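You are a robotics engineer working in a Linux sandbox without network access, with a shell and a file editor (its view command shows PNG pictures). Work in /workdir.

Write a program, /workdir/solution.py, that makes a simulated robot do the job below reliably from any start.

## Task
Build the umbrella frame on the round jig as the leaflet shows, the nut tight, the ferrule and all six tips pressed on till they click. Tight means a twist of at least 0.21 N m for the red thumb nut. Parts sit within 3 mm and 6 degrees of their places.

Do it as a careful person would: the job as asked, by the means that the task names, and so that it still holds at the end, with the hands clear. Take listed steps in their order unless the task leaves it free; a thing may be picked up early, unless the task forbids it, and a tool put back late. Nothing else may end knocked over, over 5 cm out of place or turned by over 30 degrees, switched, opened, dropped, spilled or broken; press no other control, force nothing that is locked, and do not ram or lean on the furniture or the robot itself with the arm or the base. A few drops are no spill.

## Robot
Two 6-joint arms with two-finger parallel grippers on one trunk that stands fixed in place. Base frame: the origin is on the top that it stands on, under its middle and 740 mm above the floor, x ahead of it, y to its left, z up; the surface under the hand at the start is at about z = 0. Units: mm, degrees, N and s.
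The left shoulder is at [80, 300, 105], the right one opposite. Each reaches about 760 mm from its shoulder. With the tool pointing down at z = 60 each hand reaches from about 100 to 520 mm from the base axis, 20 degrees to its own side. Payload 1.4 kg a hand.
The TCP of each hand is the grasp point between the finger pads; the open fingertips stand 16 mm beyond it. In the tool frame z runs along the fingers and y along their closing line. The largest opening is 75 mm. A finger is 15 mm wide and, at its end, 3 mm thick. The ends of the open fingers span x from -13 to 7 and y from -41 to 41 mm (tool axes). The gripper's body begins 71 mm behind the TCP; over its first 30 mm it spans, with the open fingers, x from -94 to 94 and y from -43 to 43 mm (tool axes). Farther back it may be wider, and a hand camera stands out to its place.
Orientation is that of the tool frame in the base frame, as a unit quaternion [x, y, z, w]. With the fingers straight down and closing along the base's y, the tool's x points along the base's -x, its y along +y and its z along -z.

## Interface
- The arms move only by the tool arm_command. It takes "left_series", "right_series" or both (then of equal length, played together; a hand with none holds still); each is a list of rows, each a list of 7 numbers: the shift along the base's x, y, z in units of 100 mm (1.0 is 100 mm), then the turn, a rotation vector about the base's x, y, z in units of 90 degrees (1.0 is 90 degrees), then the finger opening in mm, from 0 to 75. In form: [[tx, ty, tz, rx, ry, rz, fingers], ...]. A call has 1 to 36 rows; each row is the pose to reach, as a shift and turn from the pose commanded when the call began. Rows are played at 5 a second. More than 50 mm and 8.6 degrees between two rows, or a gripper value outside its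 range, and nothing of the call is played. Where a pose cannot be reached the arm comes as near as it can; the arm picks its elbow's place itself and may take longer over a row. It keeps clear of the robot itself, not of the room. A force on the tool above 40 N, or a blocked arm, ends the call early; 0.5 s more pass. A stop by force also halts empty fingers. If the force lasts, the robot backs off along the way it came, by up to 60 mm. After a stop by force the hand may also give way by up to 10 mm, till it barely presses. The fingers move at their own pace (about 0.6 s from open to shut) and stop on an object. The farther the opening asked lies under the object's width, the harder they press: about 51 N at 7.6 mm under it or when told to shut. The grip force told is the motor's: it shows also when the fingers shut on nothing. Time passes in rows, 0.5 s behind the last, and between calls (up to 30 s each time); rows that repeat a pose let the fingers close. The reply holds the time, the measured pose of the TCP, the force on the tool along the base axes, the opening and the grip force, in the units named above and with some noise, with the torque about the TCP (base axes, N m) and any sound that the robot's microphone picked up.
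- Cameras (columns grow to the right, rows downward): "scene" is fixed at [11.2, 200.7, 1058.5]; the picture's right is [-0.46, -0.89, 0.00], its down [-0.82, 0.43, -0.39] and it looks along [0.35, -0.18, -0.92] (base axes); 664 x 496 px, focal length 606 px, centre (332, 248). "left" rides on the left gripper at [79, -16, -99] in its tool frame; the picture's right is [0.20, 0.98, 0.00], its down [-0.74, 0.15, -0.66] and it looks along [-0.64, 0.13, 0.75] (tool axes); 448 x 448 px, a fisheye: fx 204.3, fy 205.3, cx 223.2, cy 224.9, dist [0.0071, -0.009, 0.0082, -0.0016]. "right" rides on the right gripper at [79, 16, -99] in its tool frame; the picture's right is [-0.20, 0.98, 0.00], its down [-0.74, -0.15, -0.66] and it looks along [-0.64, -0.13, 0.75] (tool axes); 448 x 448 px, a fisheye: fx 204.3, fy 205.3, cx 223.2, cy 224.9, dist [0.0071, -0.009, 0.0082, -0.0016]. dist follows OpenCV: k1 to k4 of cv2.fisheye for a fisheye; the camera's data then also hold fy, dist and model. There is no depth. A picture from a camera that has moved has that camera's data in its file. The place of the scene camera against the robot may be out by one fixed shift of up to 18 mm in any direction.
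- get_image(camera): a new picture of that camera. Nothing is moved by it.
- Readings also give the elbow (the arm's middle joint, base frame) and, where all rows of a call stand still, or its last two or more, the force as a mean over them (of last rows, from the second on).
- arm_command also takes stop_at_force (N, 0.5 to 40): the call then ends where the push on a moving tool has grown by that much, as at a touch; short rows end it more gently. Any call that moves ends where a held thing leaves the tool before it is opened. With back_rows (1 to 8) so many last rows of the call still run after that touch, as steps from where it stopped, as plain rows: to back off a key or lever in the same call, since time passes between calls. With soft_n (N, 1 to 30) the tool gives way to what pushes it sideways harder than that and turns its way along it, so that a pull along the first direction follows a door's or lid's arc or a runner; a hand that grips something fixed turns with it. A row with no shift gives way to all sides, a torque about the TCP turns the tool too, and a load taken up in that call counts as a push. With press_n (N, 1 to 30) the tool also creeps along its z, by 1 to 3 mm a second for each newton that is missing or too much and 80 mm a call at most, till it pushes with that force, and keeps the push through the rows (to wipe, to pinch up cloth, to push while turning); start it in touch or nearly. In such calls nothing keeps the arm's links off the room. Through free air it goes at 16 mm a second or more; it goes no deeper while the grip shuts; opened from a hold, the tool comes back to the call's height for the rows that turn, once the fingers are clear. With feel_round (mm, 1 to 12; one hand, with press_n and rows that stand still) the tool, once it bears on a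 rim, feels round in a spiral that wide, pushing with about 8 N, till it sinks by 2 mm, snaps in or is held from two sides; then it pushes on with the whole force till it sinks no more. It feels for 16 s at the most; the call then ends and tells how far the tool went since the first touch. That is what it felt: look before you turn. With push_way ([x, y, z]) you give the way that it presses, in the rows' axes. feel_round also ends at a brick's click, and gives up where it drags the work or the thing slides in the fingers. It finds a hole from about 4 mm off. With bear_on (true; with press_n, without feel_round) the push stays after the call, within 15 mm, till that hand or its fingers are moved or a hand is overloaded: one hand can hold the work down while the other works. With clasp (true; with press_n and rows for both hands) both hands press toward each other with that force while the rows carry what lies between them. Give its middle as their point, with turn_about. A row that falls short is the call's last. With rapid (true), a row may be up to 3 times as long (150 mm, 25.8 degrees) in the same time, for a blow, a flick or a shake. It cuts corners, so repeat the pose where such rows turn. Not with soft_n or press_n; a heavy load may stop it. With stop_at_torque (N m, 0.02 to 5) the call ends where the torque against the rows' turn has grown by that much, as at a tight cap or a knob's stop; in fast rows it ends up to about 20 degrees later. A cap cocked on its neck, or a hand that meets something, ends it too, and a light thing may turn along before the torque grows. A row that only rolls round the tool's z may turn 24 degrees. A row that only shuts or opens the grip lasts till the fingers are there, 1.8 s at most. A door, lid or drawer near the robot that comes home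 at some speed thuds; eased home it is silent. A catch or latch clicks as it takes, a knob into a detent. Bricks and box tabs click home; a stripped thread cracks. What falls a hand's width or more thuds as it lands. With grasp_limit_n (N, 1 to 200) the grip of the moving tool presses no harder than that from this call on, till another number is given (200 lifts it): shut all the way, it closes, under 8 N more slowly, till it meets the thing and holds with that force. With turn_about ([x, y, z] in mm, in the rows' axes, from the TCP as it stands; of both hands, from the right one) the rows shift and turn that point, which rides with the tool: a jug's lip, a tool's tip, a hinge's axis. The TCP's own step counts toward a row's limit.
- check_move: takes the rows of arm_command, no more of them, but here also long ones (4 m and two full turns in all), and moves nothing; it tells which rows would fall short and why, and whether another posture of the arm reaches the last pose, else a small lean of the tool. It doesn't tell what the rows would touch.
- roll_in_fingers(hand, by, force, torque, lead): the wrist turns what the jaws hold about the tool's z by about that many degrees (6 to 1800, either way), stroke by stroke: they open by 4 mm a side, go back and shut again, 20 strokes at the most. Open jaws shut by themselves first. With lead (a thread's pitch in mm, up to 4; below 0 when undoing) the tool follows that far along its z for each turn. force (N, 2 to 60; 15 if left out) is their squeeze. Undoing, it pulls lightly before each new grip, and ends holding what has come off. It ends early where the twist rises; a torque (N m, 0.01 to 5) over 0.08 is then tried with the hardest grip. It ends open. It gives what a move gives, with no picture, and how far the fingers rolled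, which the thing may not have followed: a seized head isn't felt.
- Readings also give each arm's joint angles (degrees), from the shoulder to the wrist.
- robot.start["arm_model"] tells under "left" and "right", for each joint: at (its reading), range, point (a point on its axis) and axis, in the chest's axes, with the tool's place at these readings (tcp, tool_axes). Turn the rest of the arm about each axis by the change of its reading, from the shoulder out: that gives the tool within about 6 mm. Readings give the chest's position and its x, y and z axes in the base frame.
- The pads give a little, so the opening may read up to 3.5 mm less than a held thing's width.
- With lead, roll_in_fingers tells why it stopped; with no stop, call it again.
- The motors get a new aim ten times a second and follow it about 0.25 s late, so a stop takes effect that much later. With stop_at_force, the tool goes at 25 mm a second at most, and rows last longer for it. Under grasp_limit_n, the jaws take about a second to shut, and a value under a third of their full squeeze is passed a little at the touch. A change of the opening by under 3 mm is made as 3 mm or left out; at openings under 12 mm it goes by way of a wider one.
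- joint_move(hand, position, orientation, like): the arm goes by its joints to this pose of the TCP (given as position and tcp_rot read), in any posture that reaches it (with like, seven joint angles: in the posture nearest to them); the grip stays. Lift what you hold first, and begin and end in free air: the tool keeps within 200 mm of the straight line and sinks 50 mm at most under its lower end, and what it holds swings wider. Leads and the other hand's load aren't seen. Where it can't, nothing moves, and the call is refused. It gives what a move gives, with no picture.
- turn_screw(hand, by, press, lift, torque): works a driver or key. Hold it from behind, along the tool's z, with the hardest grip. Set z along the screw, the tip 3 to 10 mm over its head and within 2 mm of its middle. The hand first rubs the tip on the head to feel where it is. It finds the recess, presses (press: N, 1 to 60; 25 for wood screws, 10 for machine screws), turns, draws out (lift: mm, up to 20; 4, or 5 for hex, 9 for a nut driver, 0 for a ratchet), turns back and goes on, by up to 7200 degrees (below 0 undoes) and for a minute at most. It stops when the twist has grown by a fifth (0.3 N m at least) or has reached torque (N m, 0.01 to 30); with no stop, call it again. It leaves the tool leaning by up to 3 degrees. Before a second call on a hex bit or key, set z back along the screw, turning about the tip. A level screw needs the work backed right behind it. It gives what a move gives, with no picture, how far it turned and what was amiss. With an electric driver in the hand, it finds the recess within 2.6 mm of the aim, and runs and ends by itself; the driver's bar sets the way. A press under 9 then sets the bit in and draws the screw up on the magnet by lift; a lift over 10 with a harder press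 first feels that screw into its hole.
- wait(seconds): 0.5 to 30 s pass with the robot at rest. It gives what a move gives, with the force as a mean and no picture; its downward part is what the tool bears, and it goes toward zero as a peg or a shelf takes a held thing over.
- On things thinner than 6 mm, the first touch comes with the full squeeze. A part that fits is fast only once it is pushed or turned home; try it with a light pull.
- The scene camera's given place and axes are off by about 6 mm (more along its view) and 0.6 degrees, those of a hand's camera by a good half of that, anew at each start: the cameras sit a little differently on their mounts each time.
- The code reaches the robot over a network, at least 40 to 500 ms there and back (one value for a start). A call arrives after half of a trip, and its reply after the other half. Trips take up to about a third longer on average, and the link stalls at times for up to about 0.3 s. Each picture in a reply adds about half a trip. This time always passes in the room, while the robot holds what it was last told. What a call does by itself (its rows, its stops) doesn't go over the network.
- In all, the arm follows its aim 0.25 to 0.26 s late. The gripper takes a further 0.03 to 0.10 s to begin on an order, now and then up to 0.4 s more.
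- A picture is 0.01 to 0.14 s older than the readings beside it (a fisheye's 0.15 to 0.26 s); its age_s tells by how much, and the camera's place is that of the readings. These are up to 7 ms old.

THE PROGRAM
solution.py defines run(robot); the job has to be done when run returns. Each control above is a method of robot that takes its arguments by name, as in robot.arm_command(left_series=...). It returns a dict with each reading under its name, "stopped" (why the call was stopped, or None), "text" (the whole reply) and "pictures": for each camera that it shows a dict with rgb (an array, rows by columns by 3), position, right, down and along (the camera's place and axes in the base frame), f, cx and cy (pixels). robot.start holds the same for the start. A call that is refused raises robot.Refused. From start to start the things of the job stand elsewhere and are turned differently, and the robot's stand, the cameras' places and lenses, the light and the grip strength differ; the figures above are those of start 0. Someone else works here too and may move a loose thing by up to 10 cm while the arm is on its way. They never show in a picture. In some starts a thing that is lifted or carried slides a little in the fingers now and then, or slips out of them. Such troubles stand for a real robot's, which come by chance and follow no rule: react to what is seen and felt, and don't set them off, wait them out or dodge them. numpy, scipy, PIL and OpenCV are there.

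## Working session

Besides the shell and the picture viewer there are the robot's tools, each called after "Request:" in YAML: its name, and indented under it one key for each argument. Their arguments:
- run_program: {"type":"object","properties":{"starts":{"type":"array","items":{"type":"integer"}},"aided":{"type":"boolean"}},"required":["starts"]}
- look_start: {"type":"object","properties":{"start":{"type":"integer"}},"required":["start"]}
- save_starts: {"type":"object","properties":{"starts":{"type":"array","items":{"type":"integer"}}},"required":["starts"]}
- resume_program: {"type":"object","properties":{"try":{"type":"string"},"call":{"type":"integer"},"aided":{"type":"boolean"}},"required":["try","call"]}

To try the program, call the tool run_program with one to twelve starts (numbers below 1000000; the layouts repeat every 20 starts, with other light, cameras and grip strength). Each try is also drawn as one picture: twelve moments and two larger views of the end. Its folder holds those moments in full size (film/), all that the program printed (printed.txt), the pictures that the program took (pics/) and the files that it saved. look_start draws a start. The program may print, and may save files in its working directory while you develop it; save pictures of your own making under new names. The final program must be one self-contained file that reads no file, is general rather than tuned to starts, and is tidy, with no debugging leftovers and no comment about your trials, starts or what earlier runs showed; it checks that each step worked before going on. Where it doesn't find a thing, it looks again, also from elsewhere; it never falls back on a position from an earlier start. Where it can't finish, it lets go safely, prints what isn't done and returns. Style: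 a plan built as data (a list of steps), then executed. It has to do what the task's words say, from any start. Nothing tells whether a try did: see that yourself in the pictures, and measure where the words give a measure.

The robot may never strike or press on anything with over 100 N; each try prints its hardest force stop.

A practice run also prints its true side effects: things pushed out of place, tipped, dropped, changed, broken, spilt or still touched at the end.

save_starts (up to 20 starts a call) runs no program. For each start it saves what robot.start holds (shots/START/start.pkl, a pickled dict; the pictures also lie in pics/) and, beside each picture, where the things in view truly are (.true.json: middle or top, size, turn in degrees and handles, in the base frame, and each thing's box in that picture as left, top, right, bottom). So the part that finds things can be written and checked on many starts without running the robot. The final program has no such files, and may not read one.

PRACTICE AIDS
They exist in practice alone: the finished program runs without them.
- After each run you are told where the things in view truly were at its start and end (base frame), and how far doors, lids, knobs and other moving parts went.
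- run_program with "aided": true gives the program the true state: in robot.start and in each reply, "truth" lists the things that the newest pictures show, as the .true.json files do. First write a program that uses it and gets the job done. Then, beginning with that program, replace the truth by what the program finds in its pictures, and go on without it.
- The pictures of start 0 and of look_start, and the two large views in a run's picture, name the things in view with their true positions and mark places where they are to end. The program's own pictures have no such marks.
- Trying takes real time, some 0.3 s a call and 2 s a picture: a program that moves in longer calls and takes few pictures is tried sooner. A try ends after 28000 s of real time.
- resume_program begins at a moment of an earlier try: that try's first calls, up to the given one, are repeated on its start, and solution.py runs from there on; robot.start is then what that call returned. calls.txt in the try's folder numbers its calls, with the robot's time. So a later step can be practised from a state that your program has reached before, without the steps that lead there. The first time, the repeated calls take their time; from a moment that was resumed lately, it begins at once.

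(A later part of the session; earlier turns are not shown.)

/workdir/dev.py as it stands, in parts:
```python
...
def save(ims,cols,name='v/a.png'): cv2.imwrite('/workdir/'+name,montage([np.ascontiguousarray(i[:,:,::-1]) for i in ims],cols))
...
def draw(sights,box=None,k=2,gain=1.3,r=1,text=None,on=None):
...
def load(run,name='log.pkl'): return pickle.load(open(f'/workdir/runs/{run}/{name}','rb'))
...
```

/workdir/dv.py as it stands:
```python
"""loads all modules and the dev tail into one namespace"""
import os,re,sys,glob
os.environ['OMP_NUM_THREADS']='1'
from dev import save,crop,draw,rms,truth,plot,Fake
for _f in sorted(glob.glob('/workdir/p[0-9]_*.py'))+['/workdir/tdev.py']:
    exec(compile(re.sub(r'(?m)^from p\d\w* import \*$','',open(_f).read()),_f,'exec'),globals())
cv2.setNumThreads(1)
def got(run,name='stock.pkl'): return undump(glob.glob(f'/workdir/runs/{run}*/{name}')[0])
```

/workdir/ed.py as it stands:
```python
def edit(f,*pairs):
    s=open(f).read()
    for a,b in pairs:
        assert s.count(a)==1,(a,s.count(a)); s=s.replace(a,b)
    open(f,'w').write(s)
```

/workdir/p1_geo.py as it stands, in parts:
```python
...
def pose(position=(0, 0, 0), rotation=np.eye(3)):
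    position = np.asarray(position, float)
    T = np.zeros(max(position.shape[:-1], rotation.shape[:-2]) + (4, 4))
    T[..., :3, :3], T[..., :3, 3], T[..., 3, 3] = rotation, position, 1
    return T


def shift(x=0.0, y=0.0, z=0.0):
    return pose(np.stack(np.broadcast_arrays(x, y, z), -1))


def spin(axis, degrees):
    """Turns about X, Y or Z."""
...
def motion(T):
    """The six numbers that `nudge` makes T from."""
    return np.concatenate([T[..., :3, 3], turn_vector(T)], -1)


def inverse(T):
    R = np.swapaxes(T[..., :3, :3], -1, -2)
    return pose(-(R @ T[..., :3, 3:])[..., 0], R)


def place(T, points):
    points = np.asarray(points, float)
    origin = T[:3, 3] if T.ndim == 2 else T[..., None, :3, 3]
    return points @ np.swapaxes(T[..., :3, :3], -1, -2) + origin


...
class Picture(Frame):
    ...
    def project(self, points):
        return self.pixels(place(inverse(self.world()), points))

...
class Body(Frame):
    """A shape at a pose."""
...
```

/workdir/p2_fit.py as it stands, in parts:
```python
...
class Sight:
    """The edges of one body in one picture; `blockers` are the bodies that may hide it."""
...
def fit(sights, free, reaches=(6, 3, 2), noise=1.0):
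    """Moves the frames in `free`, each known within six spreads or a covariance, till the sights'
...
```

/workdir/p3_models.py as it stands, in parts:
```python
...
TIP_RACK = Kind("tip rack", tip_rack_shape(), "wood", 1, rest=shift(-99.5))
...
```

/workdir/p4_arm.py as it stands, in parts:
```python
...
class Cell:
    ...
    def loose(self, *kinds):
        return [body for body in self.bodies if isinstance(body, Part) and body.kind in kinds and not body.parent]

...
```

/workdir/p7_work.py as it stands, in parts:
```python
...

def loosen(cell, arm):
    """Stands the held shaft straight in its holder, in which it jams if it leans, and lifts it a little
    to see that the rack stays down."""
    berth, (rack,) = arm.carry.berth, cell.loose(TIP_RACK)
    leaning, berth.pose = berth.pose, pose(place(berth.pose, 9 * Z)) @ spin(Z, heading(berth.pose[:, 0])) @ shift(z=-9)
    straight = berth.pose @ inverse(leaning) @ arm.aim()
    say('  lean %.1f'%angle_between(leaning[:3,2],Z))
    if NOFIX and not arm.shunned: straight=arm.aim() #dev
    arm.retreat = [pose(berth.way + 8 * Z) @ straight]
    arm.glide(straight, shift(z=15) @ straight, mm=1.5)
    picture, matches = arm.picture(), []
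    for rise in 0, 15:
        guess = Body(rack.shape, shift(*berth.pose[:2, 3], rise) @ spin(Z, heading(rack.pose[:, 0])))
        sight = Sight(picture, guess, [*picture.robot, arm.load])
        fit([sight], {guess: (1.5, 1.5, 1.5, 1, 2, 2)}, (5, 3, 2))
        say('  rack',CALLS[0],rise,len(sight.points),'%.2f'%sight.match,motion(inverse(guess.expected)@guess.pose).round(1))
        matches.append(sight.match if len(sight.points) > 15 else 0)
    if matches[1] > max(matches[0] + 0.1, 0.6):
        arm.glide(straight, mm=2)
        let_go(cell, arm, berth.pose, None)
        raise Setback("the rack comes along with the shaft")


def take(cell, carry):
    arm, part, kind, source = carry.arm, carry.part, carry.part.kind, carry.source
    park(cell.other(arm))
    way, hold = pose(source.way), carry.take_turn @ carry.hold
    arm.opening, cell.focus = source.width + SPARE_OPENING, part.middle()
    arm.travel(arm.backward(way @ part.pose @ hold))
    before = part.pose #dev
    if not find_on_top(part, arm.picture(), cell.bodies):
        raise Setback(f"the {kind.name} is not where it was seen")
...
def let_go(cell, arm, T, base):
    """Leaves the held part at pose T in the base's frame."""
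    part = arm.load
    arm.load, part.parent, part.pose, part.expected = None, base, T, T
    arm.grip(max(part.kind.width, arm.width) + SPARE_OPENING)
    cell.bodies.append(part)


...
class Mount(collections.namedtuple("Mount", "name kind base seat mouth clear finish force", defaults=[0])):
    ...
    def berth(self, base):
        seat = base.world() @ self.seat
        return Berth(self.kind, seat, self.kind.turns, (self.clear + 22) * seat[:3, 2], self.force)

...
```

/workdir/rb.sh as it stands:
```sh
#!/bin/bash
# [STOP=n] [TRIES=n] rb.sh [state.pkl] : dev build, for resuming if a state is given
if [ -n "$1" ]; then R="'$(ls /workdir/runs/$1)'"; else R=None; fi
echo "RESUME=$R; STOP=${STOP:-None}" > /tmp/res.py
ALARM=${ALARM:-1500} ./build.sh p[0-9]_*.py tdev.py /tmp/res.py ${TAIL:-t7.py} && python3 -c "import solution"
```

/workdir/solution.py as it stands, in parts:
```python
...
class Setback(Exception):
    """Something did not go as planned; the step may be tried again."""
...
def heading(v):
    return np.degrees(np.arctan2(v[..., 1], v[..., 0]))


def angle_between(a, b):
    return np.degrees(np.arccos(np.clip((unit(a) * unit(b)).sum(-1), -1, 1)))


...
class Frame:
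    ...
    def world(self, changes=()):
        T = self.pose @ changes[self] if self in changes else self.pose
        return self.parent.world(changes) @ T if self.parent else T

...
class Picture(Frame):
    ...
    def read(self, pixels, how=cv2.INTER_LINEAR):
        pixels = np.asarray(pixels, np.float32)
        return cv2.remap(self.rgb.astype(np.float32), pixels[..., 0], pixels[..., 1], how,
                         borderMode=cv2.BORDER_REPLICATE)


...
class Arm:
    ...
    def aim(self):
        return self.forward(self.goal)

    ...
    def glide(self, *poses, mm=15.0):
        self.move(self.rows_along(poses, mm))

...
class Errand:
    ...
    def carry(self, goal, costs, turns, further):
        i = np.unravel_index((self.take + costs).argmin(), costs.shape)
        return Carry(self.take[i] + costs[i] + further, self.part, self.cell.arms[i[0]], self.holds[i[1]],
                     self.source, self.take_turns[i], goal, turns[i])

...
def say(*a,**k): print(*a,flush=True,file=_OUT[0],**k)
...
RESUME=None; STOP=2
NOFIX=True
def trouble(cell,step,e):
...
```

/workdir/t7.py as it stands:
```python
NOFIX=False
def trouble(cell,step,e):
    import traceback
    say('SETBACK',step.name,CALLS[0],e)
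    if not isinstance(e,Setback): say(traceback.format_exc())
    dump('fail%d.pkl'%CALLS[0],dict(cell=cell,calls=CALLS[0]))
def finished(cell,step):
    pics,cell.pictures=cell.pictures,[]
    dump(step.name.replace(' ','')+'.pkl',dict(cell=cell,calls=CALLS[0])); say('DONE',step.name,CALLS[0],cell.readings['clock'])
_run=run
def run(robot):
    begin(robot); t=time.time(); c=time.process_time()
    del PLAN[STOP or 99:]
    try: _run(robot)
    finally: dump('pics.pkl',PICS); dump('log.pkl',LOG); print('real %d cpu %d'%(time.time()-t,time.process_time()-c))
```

```bash
cd /workdir && sed -i 's/^NOFIX=True/NOFIX=False/' t7.py; for r in runs/056_*; do echo == $r; grep -v "DONE look\|witness\|low \|first tilt\|watch\|miss" $r/say.txt | cut -c1-130; done | head -70
```

```text
== runs/056_start153
take shaft left 52 match 1 [ 1.  -3.5  0.8 -0.1  0.3 -0.5]
  lean 5.2
  rack 58 0 125 0.49 [ 2.  -1.2 -1.4  0.4  1.2  0.7]
  rack 58 15 122 0.19 [-1.7 -0.  -0.4 -0.3  0.3 -0.2]
  register 64 28 0.36 -> 0.73 [-9.6 -2.8 -1.2 -0.3  0.8 -1. ]
  register 64 28 0.31 -> 0.60 [-4.6 -7.2 -2.7  0.5  0.2 -0.1]
SETBACK shaft 64 the shaft does not show in the hand
SETBACK shaft 65 the left arm was stopped: stopped in row 10 (left hand): the arm was blocked; the commanded pose is now the measu
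  SLID [ 1.7  0.3 -1.6 -0.1 33.8  0.1] 0.24 0.60
  set down [-0.5  4.9 12.7  2.7  0.3  0. ] [-7.8, 1.6, 14.0]
SETBACK shaft 132 the tip was not found
SETBACK shaft 188 the tip was not found
SETBACK shaft 244 the tip was not found
== runs/056_start173
take shaft left 52 match 1 [-0.7 -3.9  0.5 -0.1 -0.2 -0.1]
  lean 5.0
  rack 58 0 118 0.33 [ 1.7  0.3  0.6 -0.1 -0.5  0.9]
  rack 58 15 125 0.18 [-0.9  0.3  0.2 -0.1 -0.   0.4]
  register 64 28 0.36 -> 0.71 [-8.7 -2.4 -1.4 -0.2  0.5 -0.9]
  register 64 28 0.33 -> 0.61 [ 6.9 -4.8 -4.6  0.9 -0.2  0.8]
SETBACK shaft 64 the shaft does not show in the hand
SETBACK shaft 65 the left arm was stopped: stopped in row 10 (left hand): the arm was blocked; the commanded pose is now the measu
  SLID [ 1.   0.5 -1.6  0.  34.2 -0. ] 0.21 0.55
  set down [-1.4  2.5  8.3  1.4  0.5  0. ] [-2.2, -1.1, 4.3]
SETBACK shaft 90 the left arm was stopped: stopped in row 3 (left hand): the arm was blocked; the commanded pose is now the measur
SETBACK shaft 187 the tip was not found
SETBACK shaft 203 the left arm was stopped: stopped in row 3 (left hand): the arm was blocked; the commanded pose is now the measu
== runs/056_start333
take shaft left 52 match 1 [ 0.4 -1.4 -2.2 -0.1  0.5 -0.7]
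  lean 5.1
  rack 58 0 123 0.31 [ 1.2  0.7  0.4 -0.4  1.  -0.7]
  rack 58 15 132 0.16 [1.5 0.3 0.5 0.  0.7 0. ]
  register 64 28 0.29 -> 0.66 [-9.2 -3.6 -1.4 -0.4  0.6 -0.8]
  register 64 28 0.21 -> 0.68 [-1.1 -8.3 -4.2  0.7 -0.5  0.8]
SETBACK shaft 64 the shaft does not show in the hand
SETBACK shaft 65 the left arm was stopped: stopped in row 10 (left hand): the arm was blocked; the commanded pose is now the measu
  SLID [ 1.   0.5 -2.5 -0.1 34.8  0.2] 0.12 0.59
SETBACK shaft 69 the left arm was stopped: row 11 (row 11: joint 4 at its end (1 is at the shoulder); short by 4.0 mm and 1.0 degr
  set down [-3.9  6.9 17.2  3.7  0.4  0.3] [-9.4, 2.0, 15.8]
SETBACK shaft 134 the tip was not found
SETBACK shaft 192 the tip was not found
```

```bash
cd /workdir && rm -f v/a.png; cat > q52.py <<'E'
from dv import *
ims=[]
for run,c in (('055_start153',57),('056_start153',58),('056_start173',58),('056_start333',58)):
    P={p.call:p for p in got(run,'pics.pkl')}; cell=got(run,'lookround.pkl')['cell']
    rack,=cell.loose(TIP_RACK); p=P[c]
    best=[]
    for rise,tilt,roll in itertools.product((0,5,10,15),(0,2,4,6),(-3,0,3)):
        g=Body(rack.shape,shift(z=rise)@rack.pose@spin(Y,tilt)@spin(X,roll)); s=Sight(p,g,[*p.robot])
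        fit([s],{g:(3,3,3,2,2,2)},(7,5,3,2)); best.append((s.match,motion(inverse(rack.pose)@g.pose).round(1),g))
    best.sort(key=lambda e:-e[0]); print(run,[(round(m,2),x) for m,x,_ in best[:2]])
    g=best[0][2]; cc=p.project(place(rack.pose,(40,0,20)))
    ims.append(draw([Sight(p,g,[*p.robot])],(cc[0]-110,0,cc[0]+110,220),1.5,1.3,text=run,r=0.8))
save(ims,4)
E
python3 q52.py
```

```text
055_start153 [(0.78, array([-1.2, -4. ,  2.6, -0.6,  0.5,  0.1])), (0.75, array([-1.7, -0.1, -0.7,  1. ,  0.8,  0.8]))]
056_start153 [(0.71, array([-0.9, -2.2, -3.2,  1.4,  0.6,  2. ])), (0.69, array([-0.9, -1.8, -3.7,  1.2,  0.2,  1.5]))]
056_start173 [(0.7, array([ 0.5, -2.1, -3.1, -6.6,  0.9,  2.6])), (0.68, array([ 0.4, -1.7, -3.2, -6.2,  1.5,  3.2]))]
056_start333 [(0.66, array([-0.9, -5.5, -1.9, -0. ,  0.5,  2. ])), (0.63, array([-0.8, -5. , -2. ,  0.6, -0. ,  1.4]))]
```

View /workdir/v/a.png

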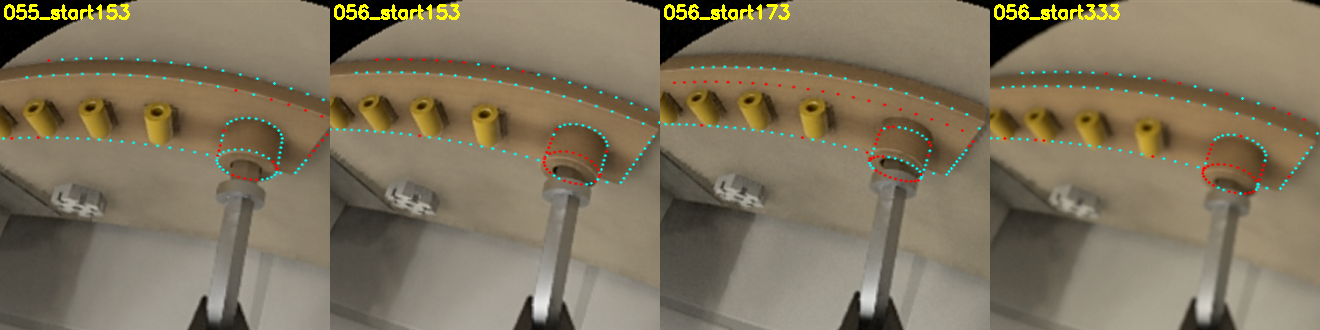

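```bash
cd /workdir && python3 - <<'E'
from dv import *
for run,c in (('055_start153',57),('055_start123',57),('056_start153',58),('056_start173',58),('056_start333',58)):
    L=got(run,'log.pkl'); print(run)
    for n,ctl,a,r in L[c-4:c+2]:
        if ctl!='get_image': print('  ',n,len(a.get('left_series',[])),r['left_position'],r['left_ft_force'],r['left_moment'])
E
```

```text
055_start153
   54 5 [474.3, 376.6, 111.5] [0.1, 0.6, 1.2] [0.0, 0.03, 0.02]
   55 3 [474.4, 376.1, 111.1] [-1.4, 0.4, 0.6] [0.02, 0.01, -0.06]
   56 16 [472.7, 368.2, 118.2] [0.4, 0.6, -1.6] [-0.02, -0.08, 0.03]
   58 11 [471.6, 366.6, 210.6] [1.1, 1.0, -1.7] [0.03, -0.05, 0.03]
   59 17 [352.6, -55.0, 165.5] [3.4, -2.5, 1.5] [0.0, 0.02, -0.03]
055_start123
   54 5 [359.9, 210.2, 96.6] [1.0, -0.5, 2.2] [-0.01, 0.04, -0.02]
   55 3 [360.0, 209.9, 96.4] [0.3, 1.6, 0.6] [0.01, 0.08, -0.04]
   56 12 [358.7, 210.0, 105.4] [0.4, -0.2, -2.0] [0.0, -0.07, 0.01]
   58 11 [356.4, 210.8, 200.8] [-0.8, 0.1, -1.3] [-0.02, -0.02, -0.02]
   59 15 [350.7, -154.6, 151.5] [-6.1, 8.4, -5.0] [-0.02, -0.08, -0.04]
056_start153
   55 4 [472.3, 375.8, 113.3] [-0.9, 0.9, -0.2] [0.0, -0.02, -0.04]
   56 3 [472.3, 375.7, 113.1] [-1.0, 0.3, -0.2] [0.03, -0.01, -0.01]
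   57 12 [468.2, 375.1, 114.7] [-0.7, -0.6, -2.4] [0.12, -0.07, -0.01]
   59 11 [466.5, 376.1, 203.3] [0.5, 0.2, -2.7] [0.18, -0.04, 0.01]
   60 17 [411.8, -6.7, 211.1] [-0.2, 14.1, 8.7] [0.88, -0.48, 0.04]
056_start173
   55 4 [471.7, 376.7, 116.2] [-0.8, 0.2, 0.7] [-0.04, 0.01, -0.01]
   56 3 [471.7, 376.5, 115.9] [-0.1, 0.5, 1.1] [0.04, 0.04, 0.01]
   57 13 [466.5, 375.3, 117.3] [4.3, 2.0, -1.3] [0.03, -0.07, -0.01]
   59 11 [465.5, 377.1, 207.0] [0.0, 0.0, -2.9] [0.18, -0.02, -0.03]
   60 17 [410.0, -5.7, 213.0] [-1.6, 13.3, 8.1] [0.93, -0.42, 0.18]
056_start333
   55 5 [472.4, 377.0, 110.7] [-0.1, -0.3, 0.9] [0.05, 0.04, -0.02]
   56 3 [472.7, 376.6, 110.5] [0.6, -0.1, 1.1] [-0.03, 0.1, 0.01]
   57 12 [468.2, 376.0, 111.9] [-0.2, 0.3, -2.2] [0.11, -0.08, 0.0]
   59 11 [465.7, 377.9, 200.1] [-1.9, -1.0, -4.5] [0.21, -0.05, 0.05]
   60 17 [412.2, -5.6, 209.1] [1.0, 11.8, 7.6] [0.86, -0.44, 0.11]
```

```bash
cd /workdir && python3 - <<'E'
from ed import edit
s=open('p7_work.py').read()
a=s.index('def loosen'); b=s.index('def take(cell, carry)')
s=s[:a]+'''def loosen(cell, arm):
    """Stands the held shaft straight in its holder, in which it jams if it leans, and lifts it a little
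    to see that the rack stays down."""
    berth, (rack,) = arm.carry.berth, cell.loose(TIP_RACK)
    leaning, berth.pose = berth.pose, pose(place(berth.pose, 9 * Z)) @ spin(Z, heading(berth.pose[:, 0])) @ shift(z=-9)
    straight = berth.pose @ inverse(leaning) @ arm.aim()
    say('  lean %.1f'%angle_between(leaning[:3,2],Z))
    if NOFIX and not arm.shunned: straight=arm.aim() #dev
    arm.retreat = [pose(berth.way + 8 * Z) @ straight]
    arm.glide(straight, shift(z=40) @ straight, mm=2)
    picture, matches = arm.picture(), []
    for foot, tilt in (berth.pose, 0), *((arm.load.world(), tilt) for tilt in (0, 3, 6)):
        guess = Body(rack.shape, pose(foot[:3, 3] - 10 * Z) @ spin(Z, heading(rack.pose[:, 0])) @ spin(Y, tilt))
        sight = Sight(picture, guess, [*picture.robot, arm.load])
        fit([sight], {guess: (2.5, 2.5, 2.5, 2, 2, 2)}, (8, 5, 3, 2))
        say('  rack',CALLS[0],'%.0f'%foot[2,3],tilt,len(sight.points),'%.2f'%sight.match,motion(inverse(guess.expected)@guess.pose).round(1))
        matches.append(sight.match if len(sight.points) > 15 else 0)
    if max(matches[1:]) > max(matches[0] + 0.1, 0.5):
        arm.glide(straight, mm=2)
        let_go(cell, arm, berth.pose, None)
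        raise Setback("the rack comes along with the shaft")


'''+s[b:]
open('p7_work.py','w').write(s)
E
sed -i 's/^NOFIX=False/NOFIX=True/' t7.py; STOP=2 ./rb.sh; grep -n "^NOFIX" solution.py
```

```text
2498:NOFIX=True
```

Request:
run_program:
  starts: [153,173,333,124]

```text
start 153: the program ran to its end; ended at 184 s after 91 calls; force stops 0; side effects: none; picture: runs/057_start153/film.png
truly, at the start (base frame, mm): umbrella shaft middle [478.0, 369.0, 81.0], turned -95.0 degrees; black runner middle [429.0, 66.0, 16.0], turned -73.0 degrees; cream spacer middle [253.0, 117.0, 10.0], turned -75.0 degrees; white crown middle [630.0, 206.0, 8.0], turned 85.0 degrees; black rib middle [291.0, -249.0, 20.0], turned 92.0 degrees; black rib middle [329.0, -251.0, 20.0], turned 92.0 degrees; black rib middle [367.0, -252.0, 20.0], turned 92.0 degrees; black rib middle [405.0, -245.0, 20.0], turned 92.0 degrees; black rib middle [443.0, -247.0, 20.0], turned 92.0 degrees; black rib middle [481.0, -249.0, 20.0], turned 92.0 degrees; black cover middle [317.0, 195.0, 4.0], turned 76.0 degrees; blue washer middle [375.0, 407.0, 4.0], turned 83.0 degrees; yellow tip middle [476.0, 318.0, 16.0], turned -94.0 degrees; yellow tip middle [474.0, 285.0, 16.0], turned -94.0 degrees; yellow tip middle [471.0, 252.0, 16.0], turned -94.0 degrees; yellow tip middle [469.0, 219.0, 16.0], turned -94.0 degrees
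truly, at the end (base frame, mm): umbrella shaft middle [360.0, -50.0, 85.0], turned 151.0 degrees; black runner middle [429.0, 66.0, 16.0], turned -73.0 degrees; cream spacer middle [253.0, 117.0, 10.0], turned -75.0 degrees; white crown middle [630.0, 206.0, 8.0], turned 85.0 degrees; black rib middle [291.0, -249.0, 20.0], turned 92.0 degrees; black rib middle [329.0, -251.0, 20.0], turned 92.0 degrees; black rib middle [367.0, -252.0, 20.0], turned 92.0 degrees; black rib middle [405.0, -245.0, 20.0], turned 92.0 degrees; black rib middle [443.0, -247.0, 20.0], turned 92.0 degrees; black rib middle [481.0, -249.0, 20.0], turned 92.0 degrees; black cover middle [317.0, 195.0, 4.0], turned 76.0 degrees; blue washer middle [375.0, 407.0, 4.0], turned 83.0 degrees; yellow tip middle [472.0, 321.0, 16.0], turned -93.0 degrees; yellow tip middle [470.0, 288.0, 16.0], turned -93.0 degrees; yellow tip middle [469.0, 256.0, 16.0], turned -93.0 degrees; yellow tip middle [467.0, 223.0, 16.0], turned -93.0 degrees
shaft: the rack comes along with the shaft
The umbrella frame is built.
real 146 cpu 32

start 173: the program ran to its end; ended at 212 s after 107 calls; force stops 0; side effects: none; picture: runs/057_start173/film.png
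truly, at the start (base frame, mm): umbrella shaft middle [478.0, 369.0, 81.0], turned -95.0 degrees; black runner middle [429.0, 66.0, 16.0], turned -73.0 degrees; cream spacer middle [253.0, 117.0, 10.0], turned -75.0 degrees; white crown middle [630.0, 206.0, 8.0], turned 85.0 degrees; black rib middle [291.0, -249.0, 20.0], turned 92.0 degrees; black rib middle [329.0, -251.0, 20.0], turned 92.0 degrees; black rib middle [367.0, -252.0, 20.0], turned 92.0 degrees; black rib middle [405.0, -245.0, 20.0], turned 92.0 degrees; black rib middle [443.0, -247.0, 20.0], turned 92.0 degrees; black rib middle [481.0, -249.0, 20.0], turned 92.0 degrees; black cover middle [317.0, 195.0, 4.0], turned 76.0 degrees; blue washer middle [375.0, 407.0, 4.0], turned 83.0 degrees; yellow tip middle [476.0, 318.0, 16.0], turned -94.0 degrees; yellow tip middle [474.0, 285.0, 16.0], turned -94.0 degrees; yellow tip middle [471.0, 252.0, 16.0], turned -94.0 degrees; yellow tip middle [469.0, 219.0, 16.0], turned -94.0 degrees
truly, at the end (base frame, mm): umbrella shaft middle [360.0, -50.0, 85.0], turned 150.0 degrees; black runner middle [429.0, 66.0, 16.0], turned -73.0 degrees; cream spacer middle [253.0, 117.0, 10.0], turned -75.0 degrees; black rib middle [291.0, -249.0, 20.0], turned 92.0 degrees; black rib middle [329.0, -251.0, 20.0], turned 92.0 degrees; black rib middle [367.0, -252.0, 20.0], turned 92.0 degrees; black rib middle [405.0, -245.0, 20.0], turned 92.0 degrees; black rib middle [443.0, -247.0, 20.0], turned 92.0 degrees; black rib middle [481.0, -249.0, 20.0], turned 92.0 degrees; black cover middle [317.0, 195.0, 4.0], turned 76.0 degrees; blue washer middle [375.0, 407.0, 4.0], turned 83.0 degrees; yellow tip middle [472.0, 321.0, 16.0], turned -93.0 degrees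; yellow tip middle [471.0, 288.0, 16.0], turned -93.0 degrees; yellow tip middle [469.0, 256.0, 16.0], turned -93.0 degrees; yellow tip middle [467.0, 223.0, 16.0], turned -93.0 degrees; red thumb nut middle [219.0, -183.0, 7.0], turned -74.0 degrees
shaft: the rack comes along with the shaft
The umbrella frame is built.
real 167 cpu 35

start 333: the program ran to its end; ended at 186 s after 92 calls; force stops 0; side effects: none; picture: runs/057_start333/film.png
truly, at the start (base frame, mm): umbrella shaft middle [478.0, 369.0, 81.0], turned -95.0 degrees; black runner middle [429.0, 66.0, 16.0], turned -73.0 degrees; cream spacer middle [253.0, 117.0, 10.0], turned -75.0 degrees; white crown middle [630.0, 206.0, 8.0], turned 85.0 degrees; black rib middle [291.0, -249.0, 20.0], turned 92.0 degrees; black rib middle [329.0, -251.0, 20.0], turned 92.0 degrees; black rib middle [367.0, -252.0, 20.0], turned 92.0 degrees; black rib middle [405.0, -245.0, 20.0], turned 92.0 degrees; black rib middle [443.0, -247.0, 20.0], turned 92.0 degrees; black rib middle [481.0, -249.0, 20.0], turned 92.0 degrees; black cover middle [317.0, 195.0, 4.0], turned 76.0 degrees; blue washer middle [375.0, 407.0, 4.0], turned 83.0 degrees; yellow tip middle [476.0, 318.0, 16.0], turned -94.0 degrees; yellow tip middle [474.0, 285.0, 16.0], turned -94.0 degrees; yellow tip middle [471.0, 252.0, 16.0], turned -94.0 degrees; yellow tip middle [469.0, 219.0, 16.0], turned -94.0 degrees
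truly, at the end (base frame, mm): umbrella shaft middle [360.0, -50.0, 85.0], turned 150.0 degrees; black runner middle [429.0, 66.0, 16.0], turned -73.0 degrees; cream spacer middle [253.0, 117.0, 10.0], turned -75.0 degrees; white crown middle [630.0, 206.0, 8.0], turned 85.0 degrees; black rib middle [291.0, -249.0, 20.0], turned 92.0 degrees; black rib middle [329.0, -251.0, 20.0], turned 92.0 degrees; black rib middle [367.0, -252.0, 20.0], turned 92.0 degrees; black rib middle [405.0, -245.0, 20.0], turned 92.0 degrees; black rib middle [443.0, -247.0, 20.0], turned 92.0 degrees; black rib middle [481.0, -249.0, 20.0], turned 92.0 degrees; black cover middle [317.0, 195.0, 4.0], turned 76.0 degrees; blue washer middle [375.0, 407.0, 4.0], turned 83.0 degrees; yellow tip middle [471.0, 320.0, 16.0], turned -93.0 degrees; yellow tip middle [470.0, 287.0, 16.0], turned -93.0 degrees; yellow tip middle [468.0, 254.0, 16.0], turned -93.0 degrees; yellow tip middle [466.0, 222.0, 16.0], turned -93.0 degrees
shaft: the rack comes along with the shaft
The umbrella frame is built.
real 146 cpu 33

start 124: the program ran to its end; ended at 163 s after 77 calls; force stops 0; side effects: none; picture: runs/057_start124/film.png
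truly, at the start (base frame, mm): umbrella shaft middle [434.0, 383.0, 81.0], turned -104.0 degrees; black runner middle [309.0, 79.0, 16.0], turned 150.0 degrees; cream spacer middle [431.0, 117.0, 10.0], turned 18.0 degrees; white crown middle [95.0, 81.0, 8.0], turned -157.0 degrees; black rib middle [242.0, -379.0, 20.0], turned 109.0 degrees; black rib middle [279.0, -370.0, 20.0], turned 109.0 degrees; black rib middle [316.0, -361.0, 20.0], turned 109.0 degrees; black rib middle [350.0, -343.0, 20.0], turned 109.0 degrees; black rib middle [387.0, -334.0, 20.0], turned 109.0 degrees; black rib middle [424.0, -324.0, 20.0], turned 109.0 degrees; black cover middle [175.0, 188.0, 4.0], turned 5.0 degrees; blue washer middle [580.0, 213.0, 4.0], turned -142.0 degrees; yellow tip middle [424.0, 339.0, 16.0], turned -104.0 degrees; yellow tip middle [416.0, 307.0, 16.0], turned -104.0 degrees; yellow tip middle [408.0, 275.0, 16.0], turned -104.0 degrees; yellow tip middle [400.0, 243.0, 16.0], turned -104.0 degrees
truly, at the end (base frame, mm): umbrella shaft middle [360.0, -50.0, 85.0], turned -150.0 degrees; black runner middle [309.0, 79.0, 16.0], turned 150.0 degrees; cream spacer middle [431.0, 117.0, 10.0], turned 18.0 degrees; white crown middle [95.0, 81.0, 8.0], turned -157.0 degrees; black rib middle [242.0, -379.0, 20.0], turned 109.0 degrees; black rib middle [279.0, -370.0, 20.0], turned 109.0 degrees; black rib middle [316.0, -361.0, 20.0], turned 109.0 degrees; black rib middle [350.0, -343.0, 20.0], turned 109.0 degrees; black rib middle [387.0, -334.0, 20.0], turned 109.0 degrees; black rib middle [424.0, -324.0, 20.0], turned 109.0 degrees; black cover middle [175.0, 188.0, 4.0], turned 5.0 degrees; blue washer middle [580.0, 213.0, 4.0], turned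 -142.0 degrees; yellow tip middle [424.0, 339.0, 16.0], turned -104.0 degrees; yellow tip middle [416.0, 307.0, 16.0], turned -104.0 degrees; yellow tip middle [408.0, 275.0, 16.0], turned -104.0 degrees; yellow tip middle [400.0, 243.0, 16.0], turned -104.0 degrees
The umbrella frame is built.
real 128 cpu 28
```

```bash
cd /workdir && sed -i 's/^NOFIX=True/NOFIX=False/' t7.py; for r in runs/057_*; do echo == $r; grep -v "DONE look\|witness\|low \|first tilt\|watch\|miss" $r/say.txt | cut -c1-130; done | head -90
```

```text
== runs/057_start124
take shaft left 52 match 1 [ 1.9  0.   2.2 -0.1 -0.1 -0.1]
  lean 0.5
  rack 57 12 0 157 0.94 [-0.6 -0.5 -1.6 -0.3  0.8  0.1]
  rack 57 46 0 144 0.18 [ 1.4 -0.3 -0.   0.4 -1.2  0.7]
  rack 57 46 3 150 0.17 [ 1.4  0.8 -0.1 -0.1  0.2  1.9]
  rack 57 46 6 145 0.26 [ 1.2 -1.4 -2.1 -0.3  3.3 -0.4]
  enter [ -0.8  -0.1 -10.4   0.1   0.1   0. ] [1.4, -2.1, -0.2] []
  home [-0.5 -0.2 -0.3  0.2 -0.  -0. ] [1.3, -1.6, 1.3] []
  after 75 0.84 144 [-0.3 -0.   0.  -0.2  0.1  0.1]
DONE shaft 76 157.2
== runs/057_start153
take shaft left 52 match 1 [ 0.8 -1.9 -0.1 -0.1  0.3 -0.7]
  lean 5.3
  rack 57 10 0 129 0.27 [-0.6  0.2  0.5 -0.5 -0.2  1.2]
  rack 57 33 0 123 0.78 [-0.7 -0.9 -0.5 -2.6  1.   1.5]
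  rack 57 33 3 126 0.85 [-0.7  0.9 -1.9 -1.6 -1.1  2.7]
  rack 57 33 6 117 0.53 [-1.5 -1.3  0.1 -1.2 -1.9 -0.7]
SETBACK shaft 59 the rack comes along with the shaft
take shaft left 68 match 1 [-1.9 -3.5  1.5 -0.3  0.1 -1.1]
  lean 5.7
  rack 73 12 0 97 0.76 [ 1.7 -2.4 -1.6 -1.1 -0.4  0.1]
  rack 73 45 0 91 0.29 [-2.5 -5.6 -0.7  1.8 -0.3  0.2]
  rack 73 45 3 94 0.20 [-2.2 -4.4  0.9  0.4 -0.6  0.7]
  rack 73 45 6 91 0.17 [-0.3 -3.7 -0.8  0.8  0.1 -0.4]
  SLID [ 2.8 -0.5 -3.   0.2 -0.9 -0.6] 0.57 0.87
  enter [ 0.5  0.  -7.8 -0.1  0.1  0.4] [0.6, 0.5, 1.5] []
  home [ 0.   0.3 -0.1 -0.1  0.1  0.3] [-0.1, 0.2, 2.6] []
  after 89 0.88 146 [-0.1  0.1  0.1  0.2  0.   0.5]
DONE shaft 90 179.8
== runs/057_start173
take shaft left 52 match 1 [-0.8 -1.3 -0.7 -0.1  0.3 -0.9]
  lean 5.2
  rack 58 10 0 125 0.33 [-1.2 -1.5 -1.2  0.3 -0.8  0.6]
  rack 58 31 0 120 0.81 [-0.4 -1.4 -0.7 -2.8  0.9  1.4]
  rack 58 31 3 122 0.91 [-0.5 -0.5 -1.5 -2.8 -1.5  2.4]
  rack 58 31 6 114 0.52 [-1.3 -1.7  0.2 -0.5 -2.4 -0.4]
SETBACK shaft 60 the rack comes along with the shaft
take shaft left 69 match 1 [-1.2 -2.6  0.3 -0.2  0.1 -0.9]
  lean 5.9
  rack 75 11 0 92 0.78 [ 0.7 -2.9 -1.3 -1.2 -0.4  0.3]
  rack 75 41 0 87 0.20 [ 0.3 -2.3 -0.7  0.8  0.2 -1. ]
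  rack 75 41 3 89 0.24 [ 0.1 -2.1 -0.7  0.7  0.1 -0.6]
  rack 75 41 6 88 0.22 [ 0.9 -1.8 -1.2  0.8  0.4 -0.3]
  enter [ 0.7  0.  -2.2 -0.4 -0.3  0.4] [-3.6, 4.6, 0.7] []
  SLID [ 1.7 -0.2 -2.6  0.1 -0.6 -0.4] 0.75 0.81
  enter [-0.1  0.4 -7.9  0.2  0.2  0. ] [0.2, 0.4, 0.7] []
  home [ 0.1  0.1 -0.3  0.   0.3  0.1] [-0.9, 0.7, 2.7] []
  after 105 0.78 140 [-0.1 -0.1 -0.  -0.1  0.  -0.1]
DONE shaft 106 206.2
== runs/057_start333
take shaft left 52 match 1 [-0.2 -5.9  0.2 -0.3  0.6 -2.2]
  lean 5.3
  rack 57 10 0 128 0.27 [ 0.5  0.   1.1  1.2 -1.3  0.4]
  rack 57 30 0 129 0.57 [ 0.   2.7 -0.8 -1.1  1.2  2.3]
  rack 57 30 3 122 0.41 [-0.4  0.4  1.3 -0.1 -0.8 -1. ]
  rack 57 30 6 120 0.38 [-1.3  0.3  1.1 -0.9 -1.7 -0.7]
SETBACK shaft 59 the rack comes along with the shaft
take shaft left 68 match 1 [-1.9 -2.4  1.2 -0.3  0.1 -1.6]
  lean 5.8
  rack 73 11 0 97 0.67 [ 1.9 -2.7 -1.7 -1.2 -0.7  0.1]
  rack 73 42 0 96 0.19 [ 1.2 -3.4 -2.   0.3  0.2  0.4]
  rack 73 42 3 96 0.14 [ 0.7 -2.9 -1.4  0.7  0.3 -0.9]
  rack 73 42 6 96 0.14 [ 0.4 -2.9 -1.   0.6  0.2 -0.3]
  enter [ 0.5  0.3 -8.5  0.2  0.2 -0.1] [0.1, -0.9, -0.9] []
  SLID [ 1.8 -0.4 -2.3  0.1 -0.1 -0.5] 0.73 0.83
  home [-0.3  0.   0.1 -0.1  0.1 -0.1] [-0.3, 1.4, 1.5] []
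  after 90 0.71 149 [-0.1  0.   0.5 -0.8 -0.   0.2]
DONE shaft 91 180.0
```

```bash
cd /workdir && python3 - <<'E'
from ed import edit
edit('p7_work.py',("    if NOFIX and not arm.shunned: straight=arm.aim() #dev\n",""),("max(matches[0] + 0.1, 0.5):","max(matches[0] + 0.15, 0.45):"))
E
sed -i '/^NOFIX/d' t7.py; sed -n '/DONE ferrule /,/DONE ferrule home/p' runs/054_start128/say.txt | cut -c1-140; echo; sed -n '/DONE rib 1/,/DONE rib 2/p' runs/054_start125/say.txt | cut -c1-140; for r in runs/054_start12[3-9] runs/054_start130; do sed -n '/DONE ferrule /,/DONE ferrule home/p' $r/say.txt | grep snap | cut -c1-100; done
```

```text
DONE ferrule 544 1196.4
press ferrule right [39. 21. 70. 69. 87. -7.] 28.0
  seen 0.932258064516129 [-0.6  1.2  1.   0.3 -0.1 -0.3]
  4.0 551 -1.2 0.9 0.2 [ 0.  1.  1.  1. -0. -0.] F 5.3 0.6 [] 
  6.0 552 -1.0 0.8 0.4 [-0.  2.  1.  2. -0. -0.] F 6.9 1.8 [] 
  8.0 553 -0.9 0.7 0.3 [-0.  2.  2.  2. -0. -0.] F 8.1 0.5 [] 
SETBACK ferrule home 554 the ferrule did not click
press ferrule right [ 43.  21.  70.  71. 105.  39.] 28.0
  seen 0.9903225806451613 [-0.5 -0.8 -0.4  0.1 -0.   0.1]
  4.0 567 3.1 0.7 0.2 [-0.  1.  1.  1. -0.  0.] F 7.4 4.8 [] 
  6.0 568 3.3 0.7 0.1 [ 0.  2.  1.  2. -1.  0.] F 7.3 1.8 [] 
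  8.0 569 3.5 0.3 0.3 [ 0.  2.  1.  3. -1.  0.] F 9.8 0.7 [] 
  10.0 570 3.7 1.1 0.3 [ 0.  3.  1.  3. -1.  0.] F 8.0 3.3 [] 
  12.0 571 3.8 1.0 0.3 [ 0.  4.  2.  4. -1.  0.] F 11.6 0.4 [] 
  14.0 572 4.1 1.0 0.2 [ 0.  4.  2.  4. -2.  0.] F 13.8 0.4 [] 
  16.0 573 4.4 0.9 0.2 [ 0.  5.  3.  4. -2.  0.] F 15.8 0.5 [] 
  18.0 574 4.8 1.6 0.4 [ 0.  5.  4.  5. -2.  0.] F 18.0 1.5 [] 
  20.0 575 5.6 2.0 0.5 [ 0.  6.  4.  5. -3.  0.] F 20.1 0.8 [] 
  22.0 576 7.6 3.2 0.9 [ 0.  6.  4.  6. -3.  0.] F 22.2 1.8 ['snap'] 
DONE ferrule home 579 1254.6

DONE rib 1 193 383.2
take rib right 195 match 1 [ 0.7  0.1  0.8  0.  -0.  -0.2]
  low -0.5
  miss [-1.1 -0.7 -0.2] width 4.8 F [0.0, -0.1, -0.3]
SETBACK rib 2 202 the rib does not show in the hand
  set down [-0.4 -0.5  2.5  0.   0.   0.1] [0.1, 1.1, 3.5]
take rib right 218 match 1 [ 0.3 -1.3  0.5  0.  -0.  -0.3]
  low -0.7
  miss [-0.  -0.1 -0.7] width 4.8 F [1.3, -0.7, 1.3]
  SLID [-0.1 -0.3 -0.4  0.2  4.  -0.3] 0.35 0.87
  set down [ 0.3 -0.6  2.4 -0.1 -0.2  0.1] [-1.1, -0.4, 3.7]
take rib left 231 match 1 [ 1.3  0.7  2.1 -0.  -0.   0.7]
  low 1.7
  miss [2.1 0.6 0.8] width 4.8 F [0.5, -1.3, 2.0]
  witness 80 0.59 -> 0.23 17 [ 36. -28. 131.  18. 102.  33.] [-147.  -71.   69.]
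  first tilt 30 [ 40.  23.  75.  62.  67. -46.]
  watch 241 96 85 98 90 12 85 94 93 [ 0.8 -0.  14.2 -0.7  0.   0.1] inhand [-0.8 -0.1 -1.8 -0.1] 
  watch 244 95 83 94 90 0 85 94 91 [-0.4  0.   2.7 -0.  -0.3 -0.1] inhand [-0.8 -0.1 -1.8 -0.1] 
  enter [-0.9 -0.4 -7.  -0.  -0.3 -0.1] [0.2, 0.0, -0.2] []
  watch 247 94 88 95 89 0 91 95 91 [-0.7 -0.6 -7.7 -0.1 -0.6  0.3] inhand [-0.7  0.1 -1.4  0.2] 
  home [-0.7 -1.8 -0.2 -0.2 -0.3  0.4] [-0.5, 0.2, 1.9] []
  after 251 0.92 103 [-0.1 -0.3 -0.1 -0.6 -0.3 -0.4]
DONE rib 2 252 494.3
  22.0 633 8.0 1.8 1.0 [-0.  5.  5.  5. -1. -0.] F 21.9 0.6 ['snap'] 
  24.0 537 7.3 3.1 0.9 [-0.  6.  5.  4. -0. -0.] F 22.0 1.2 ['snap'] 
  24.0 574 8.1 2.6 0.9 [-0.  6.  5.  4. -0.  0.] F 23.8 1.0 ['snap'] 
  24.0 564 8.1 2.7 1.0 [-0.  6.  5.  4. -0. -0.] F 23.7 0.7 ['snap'] 
  22.0 567 3.9 2.1 1.2 [ 0.  5.  5.  5. -0. -0.] F 23.9 2.1 ['snap'] 
  22.0 576 7.6 3.2 0.9 [ 0.  6.  4.  6. -3.  0.] F 22.2 1.8 ['snap'] 
  24.0 561 7.1 3.6 1.3 [-0.  5.  5.  6. -1. -0.] F 22.8 1.5 ['snap'] 
  24.0 565 8.5 2.7 0.9 [-0.  6.  4.  5. -1. -0.] F 22.8 0.9 ['snap'] 
```

```bash
cd /workdir && python3 final.py && cp solution.py old/final2.py && grep -n "say(\|#dev\|NOFIX\|open(\|pickle\|truth" solution.py; wc -l solution.py
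```

```text
used once: []
lines 2423 longest 128 over 130: 0
2423 solution.py
```

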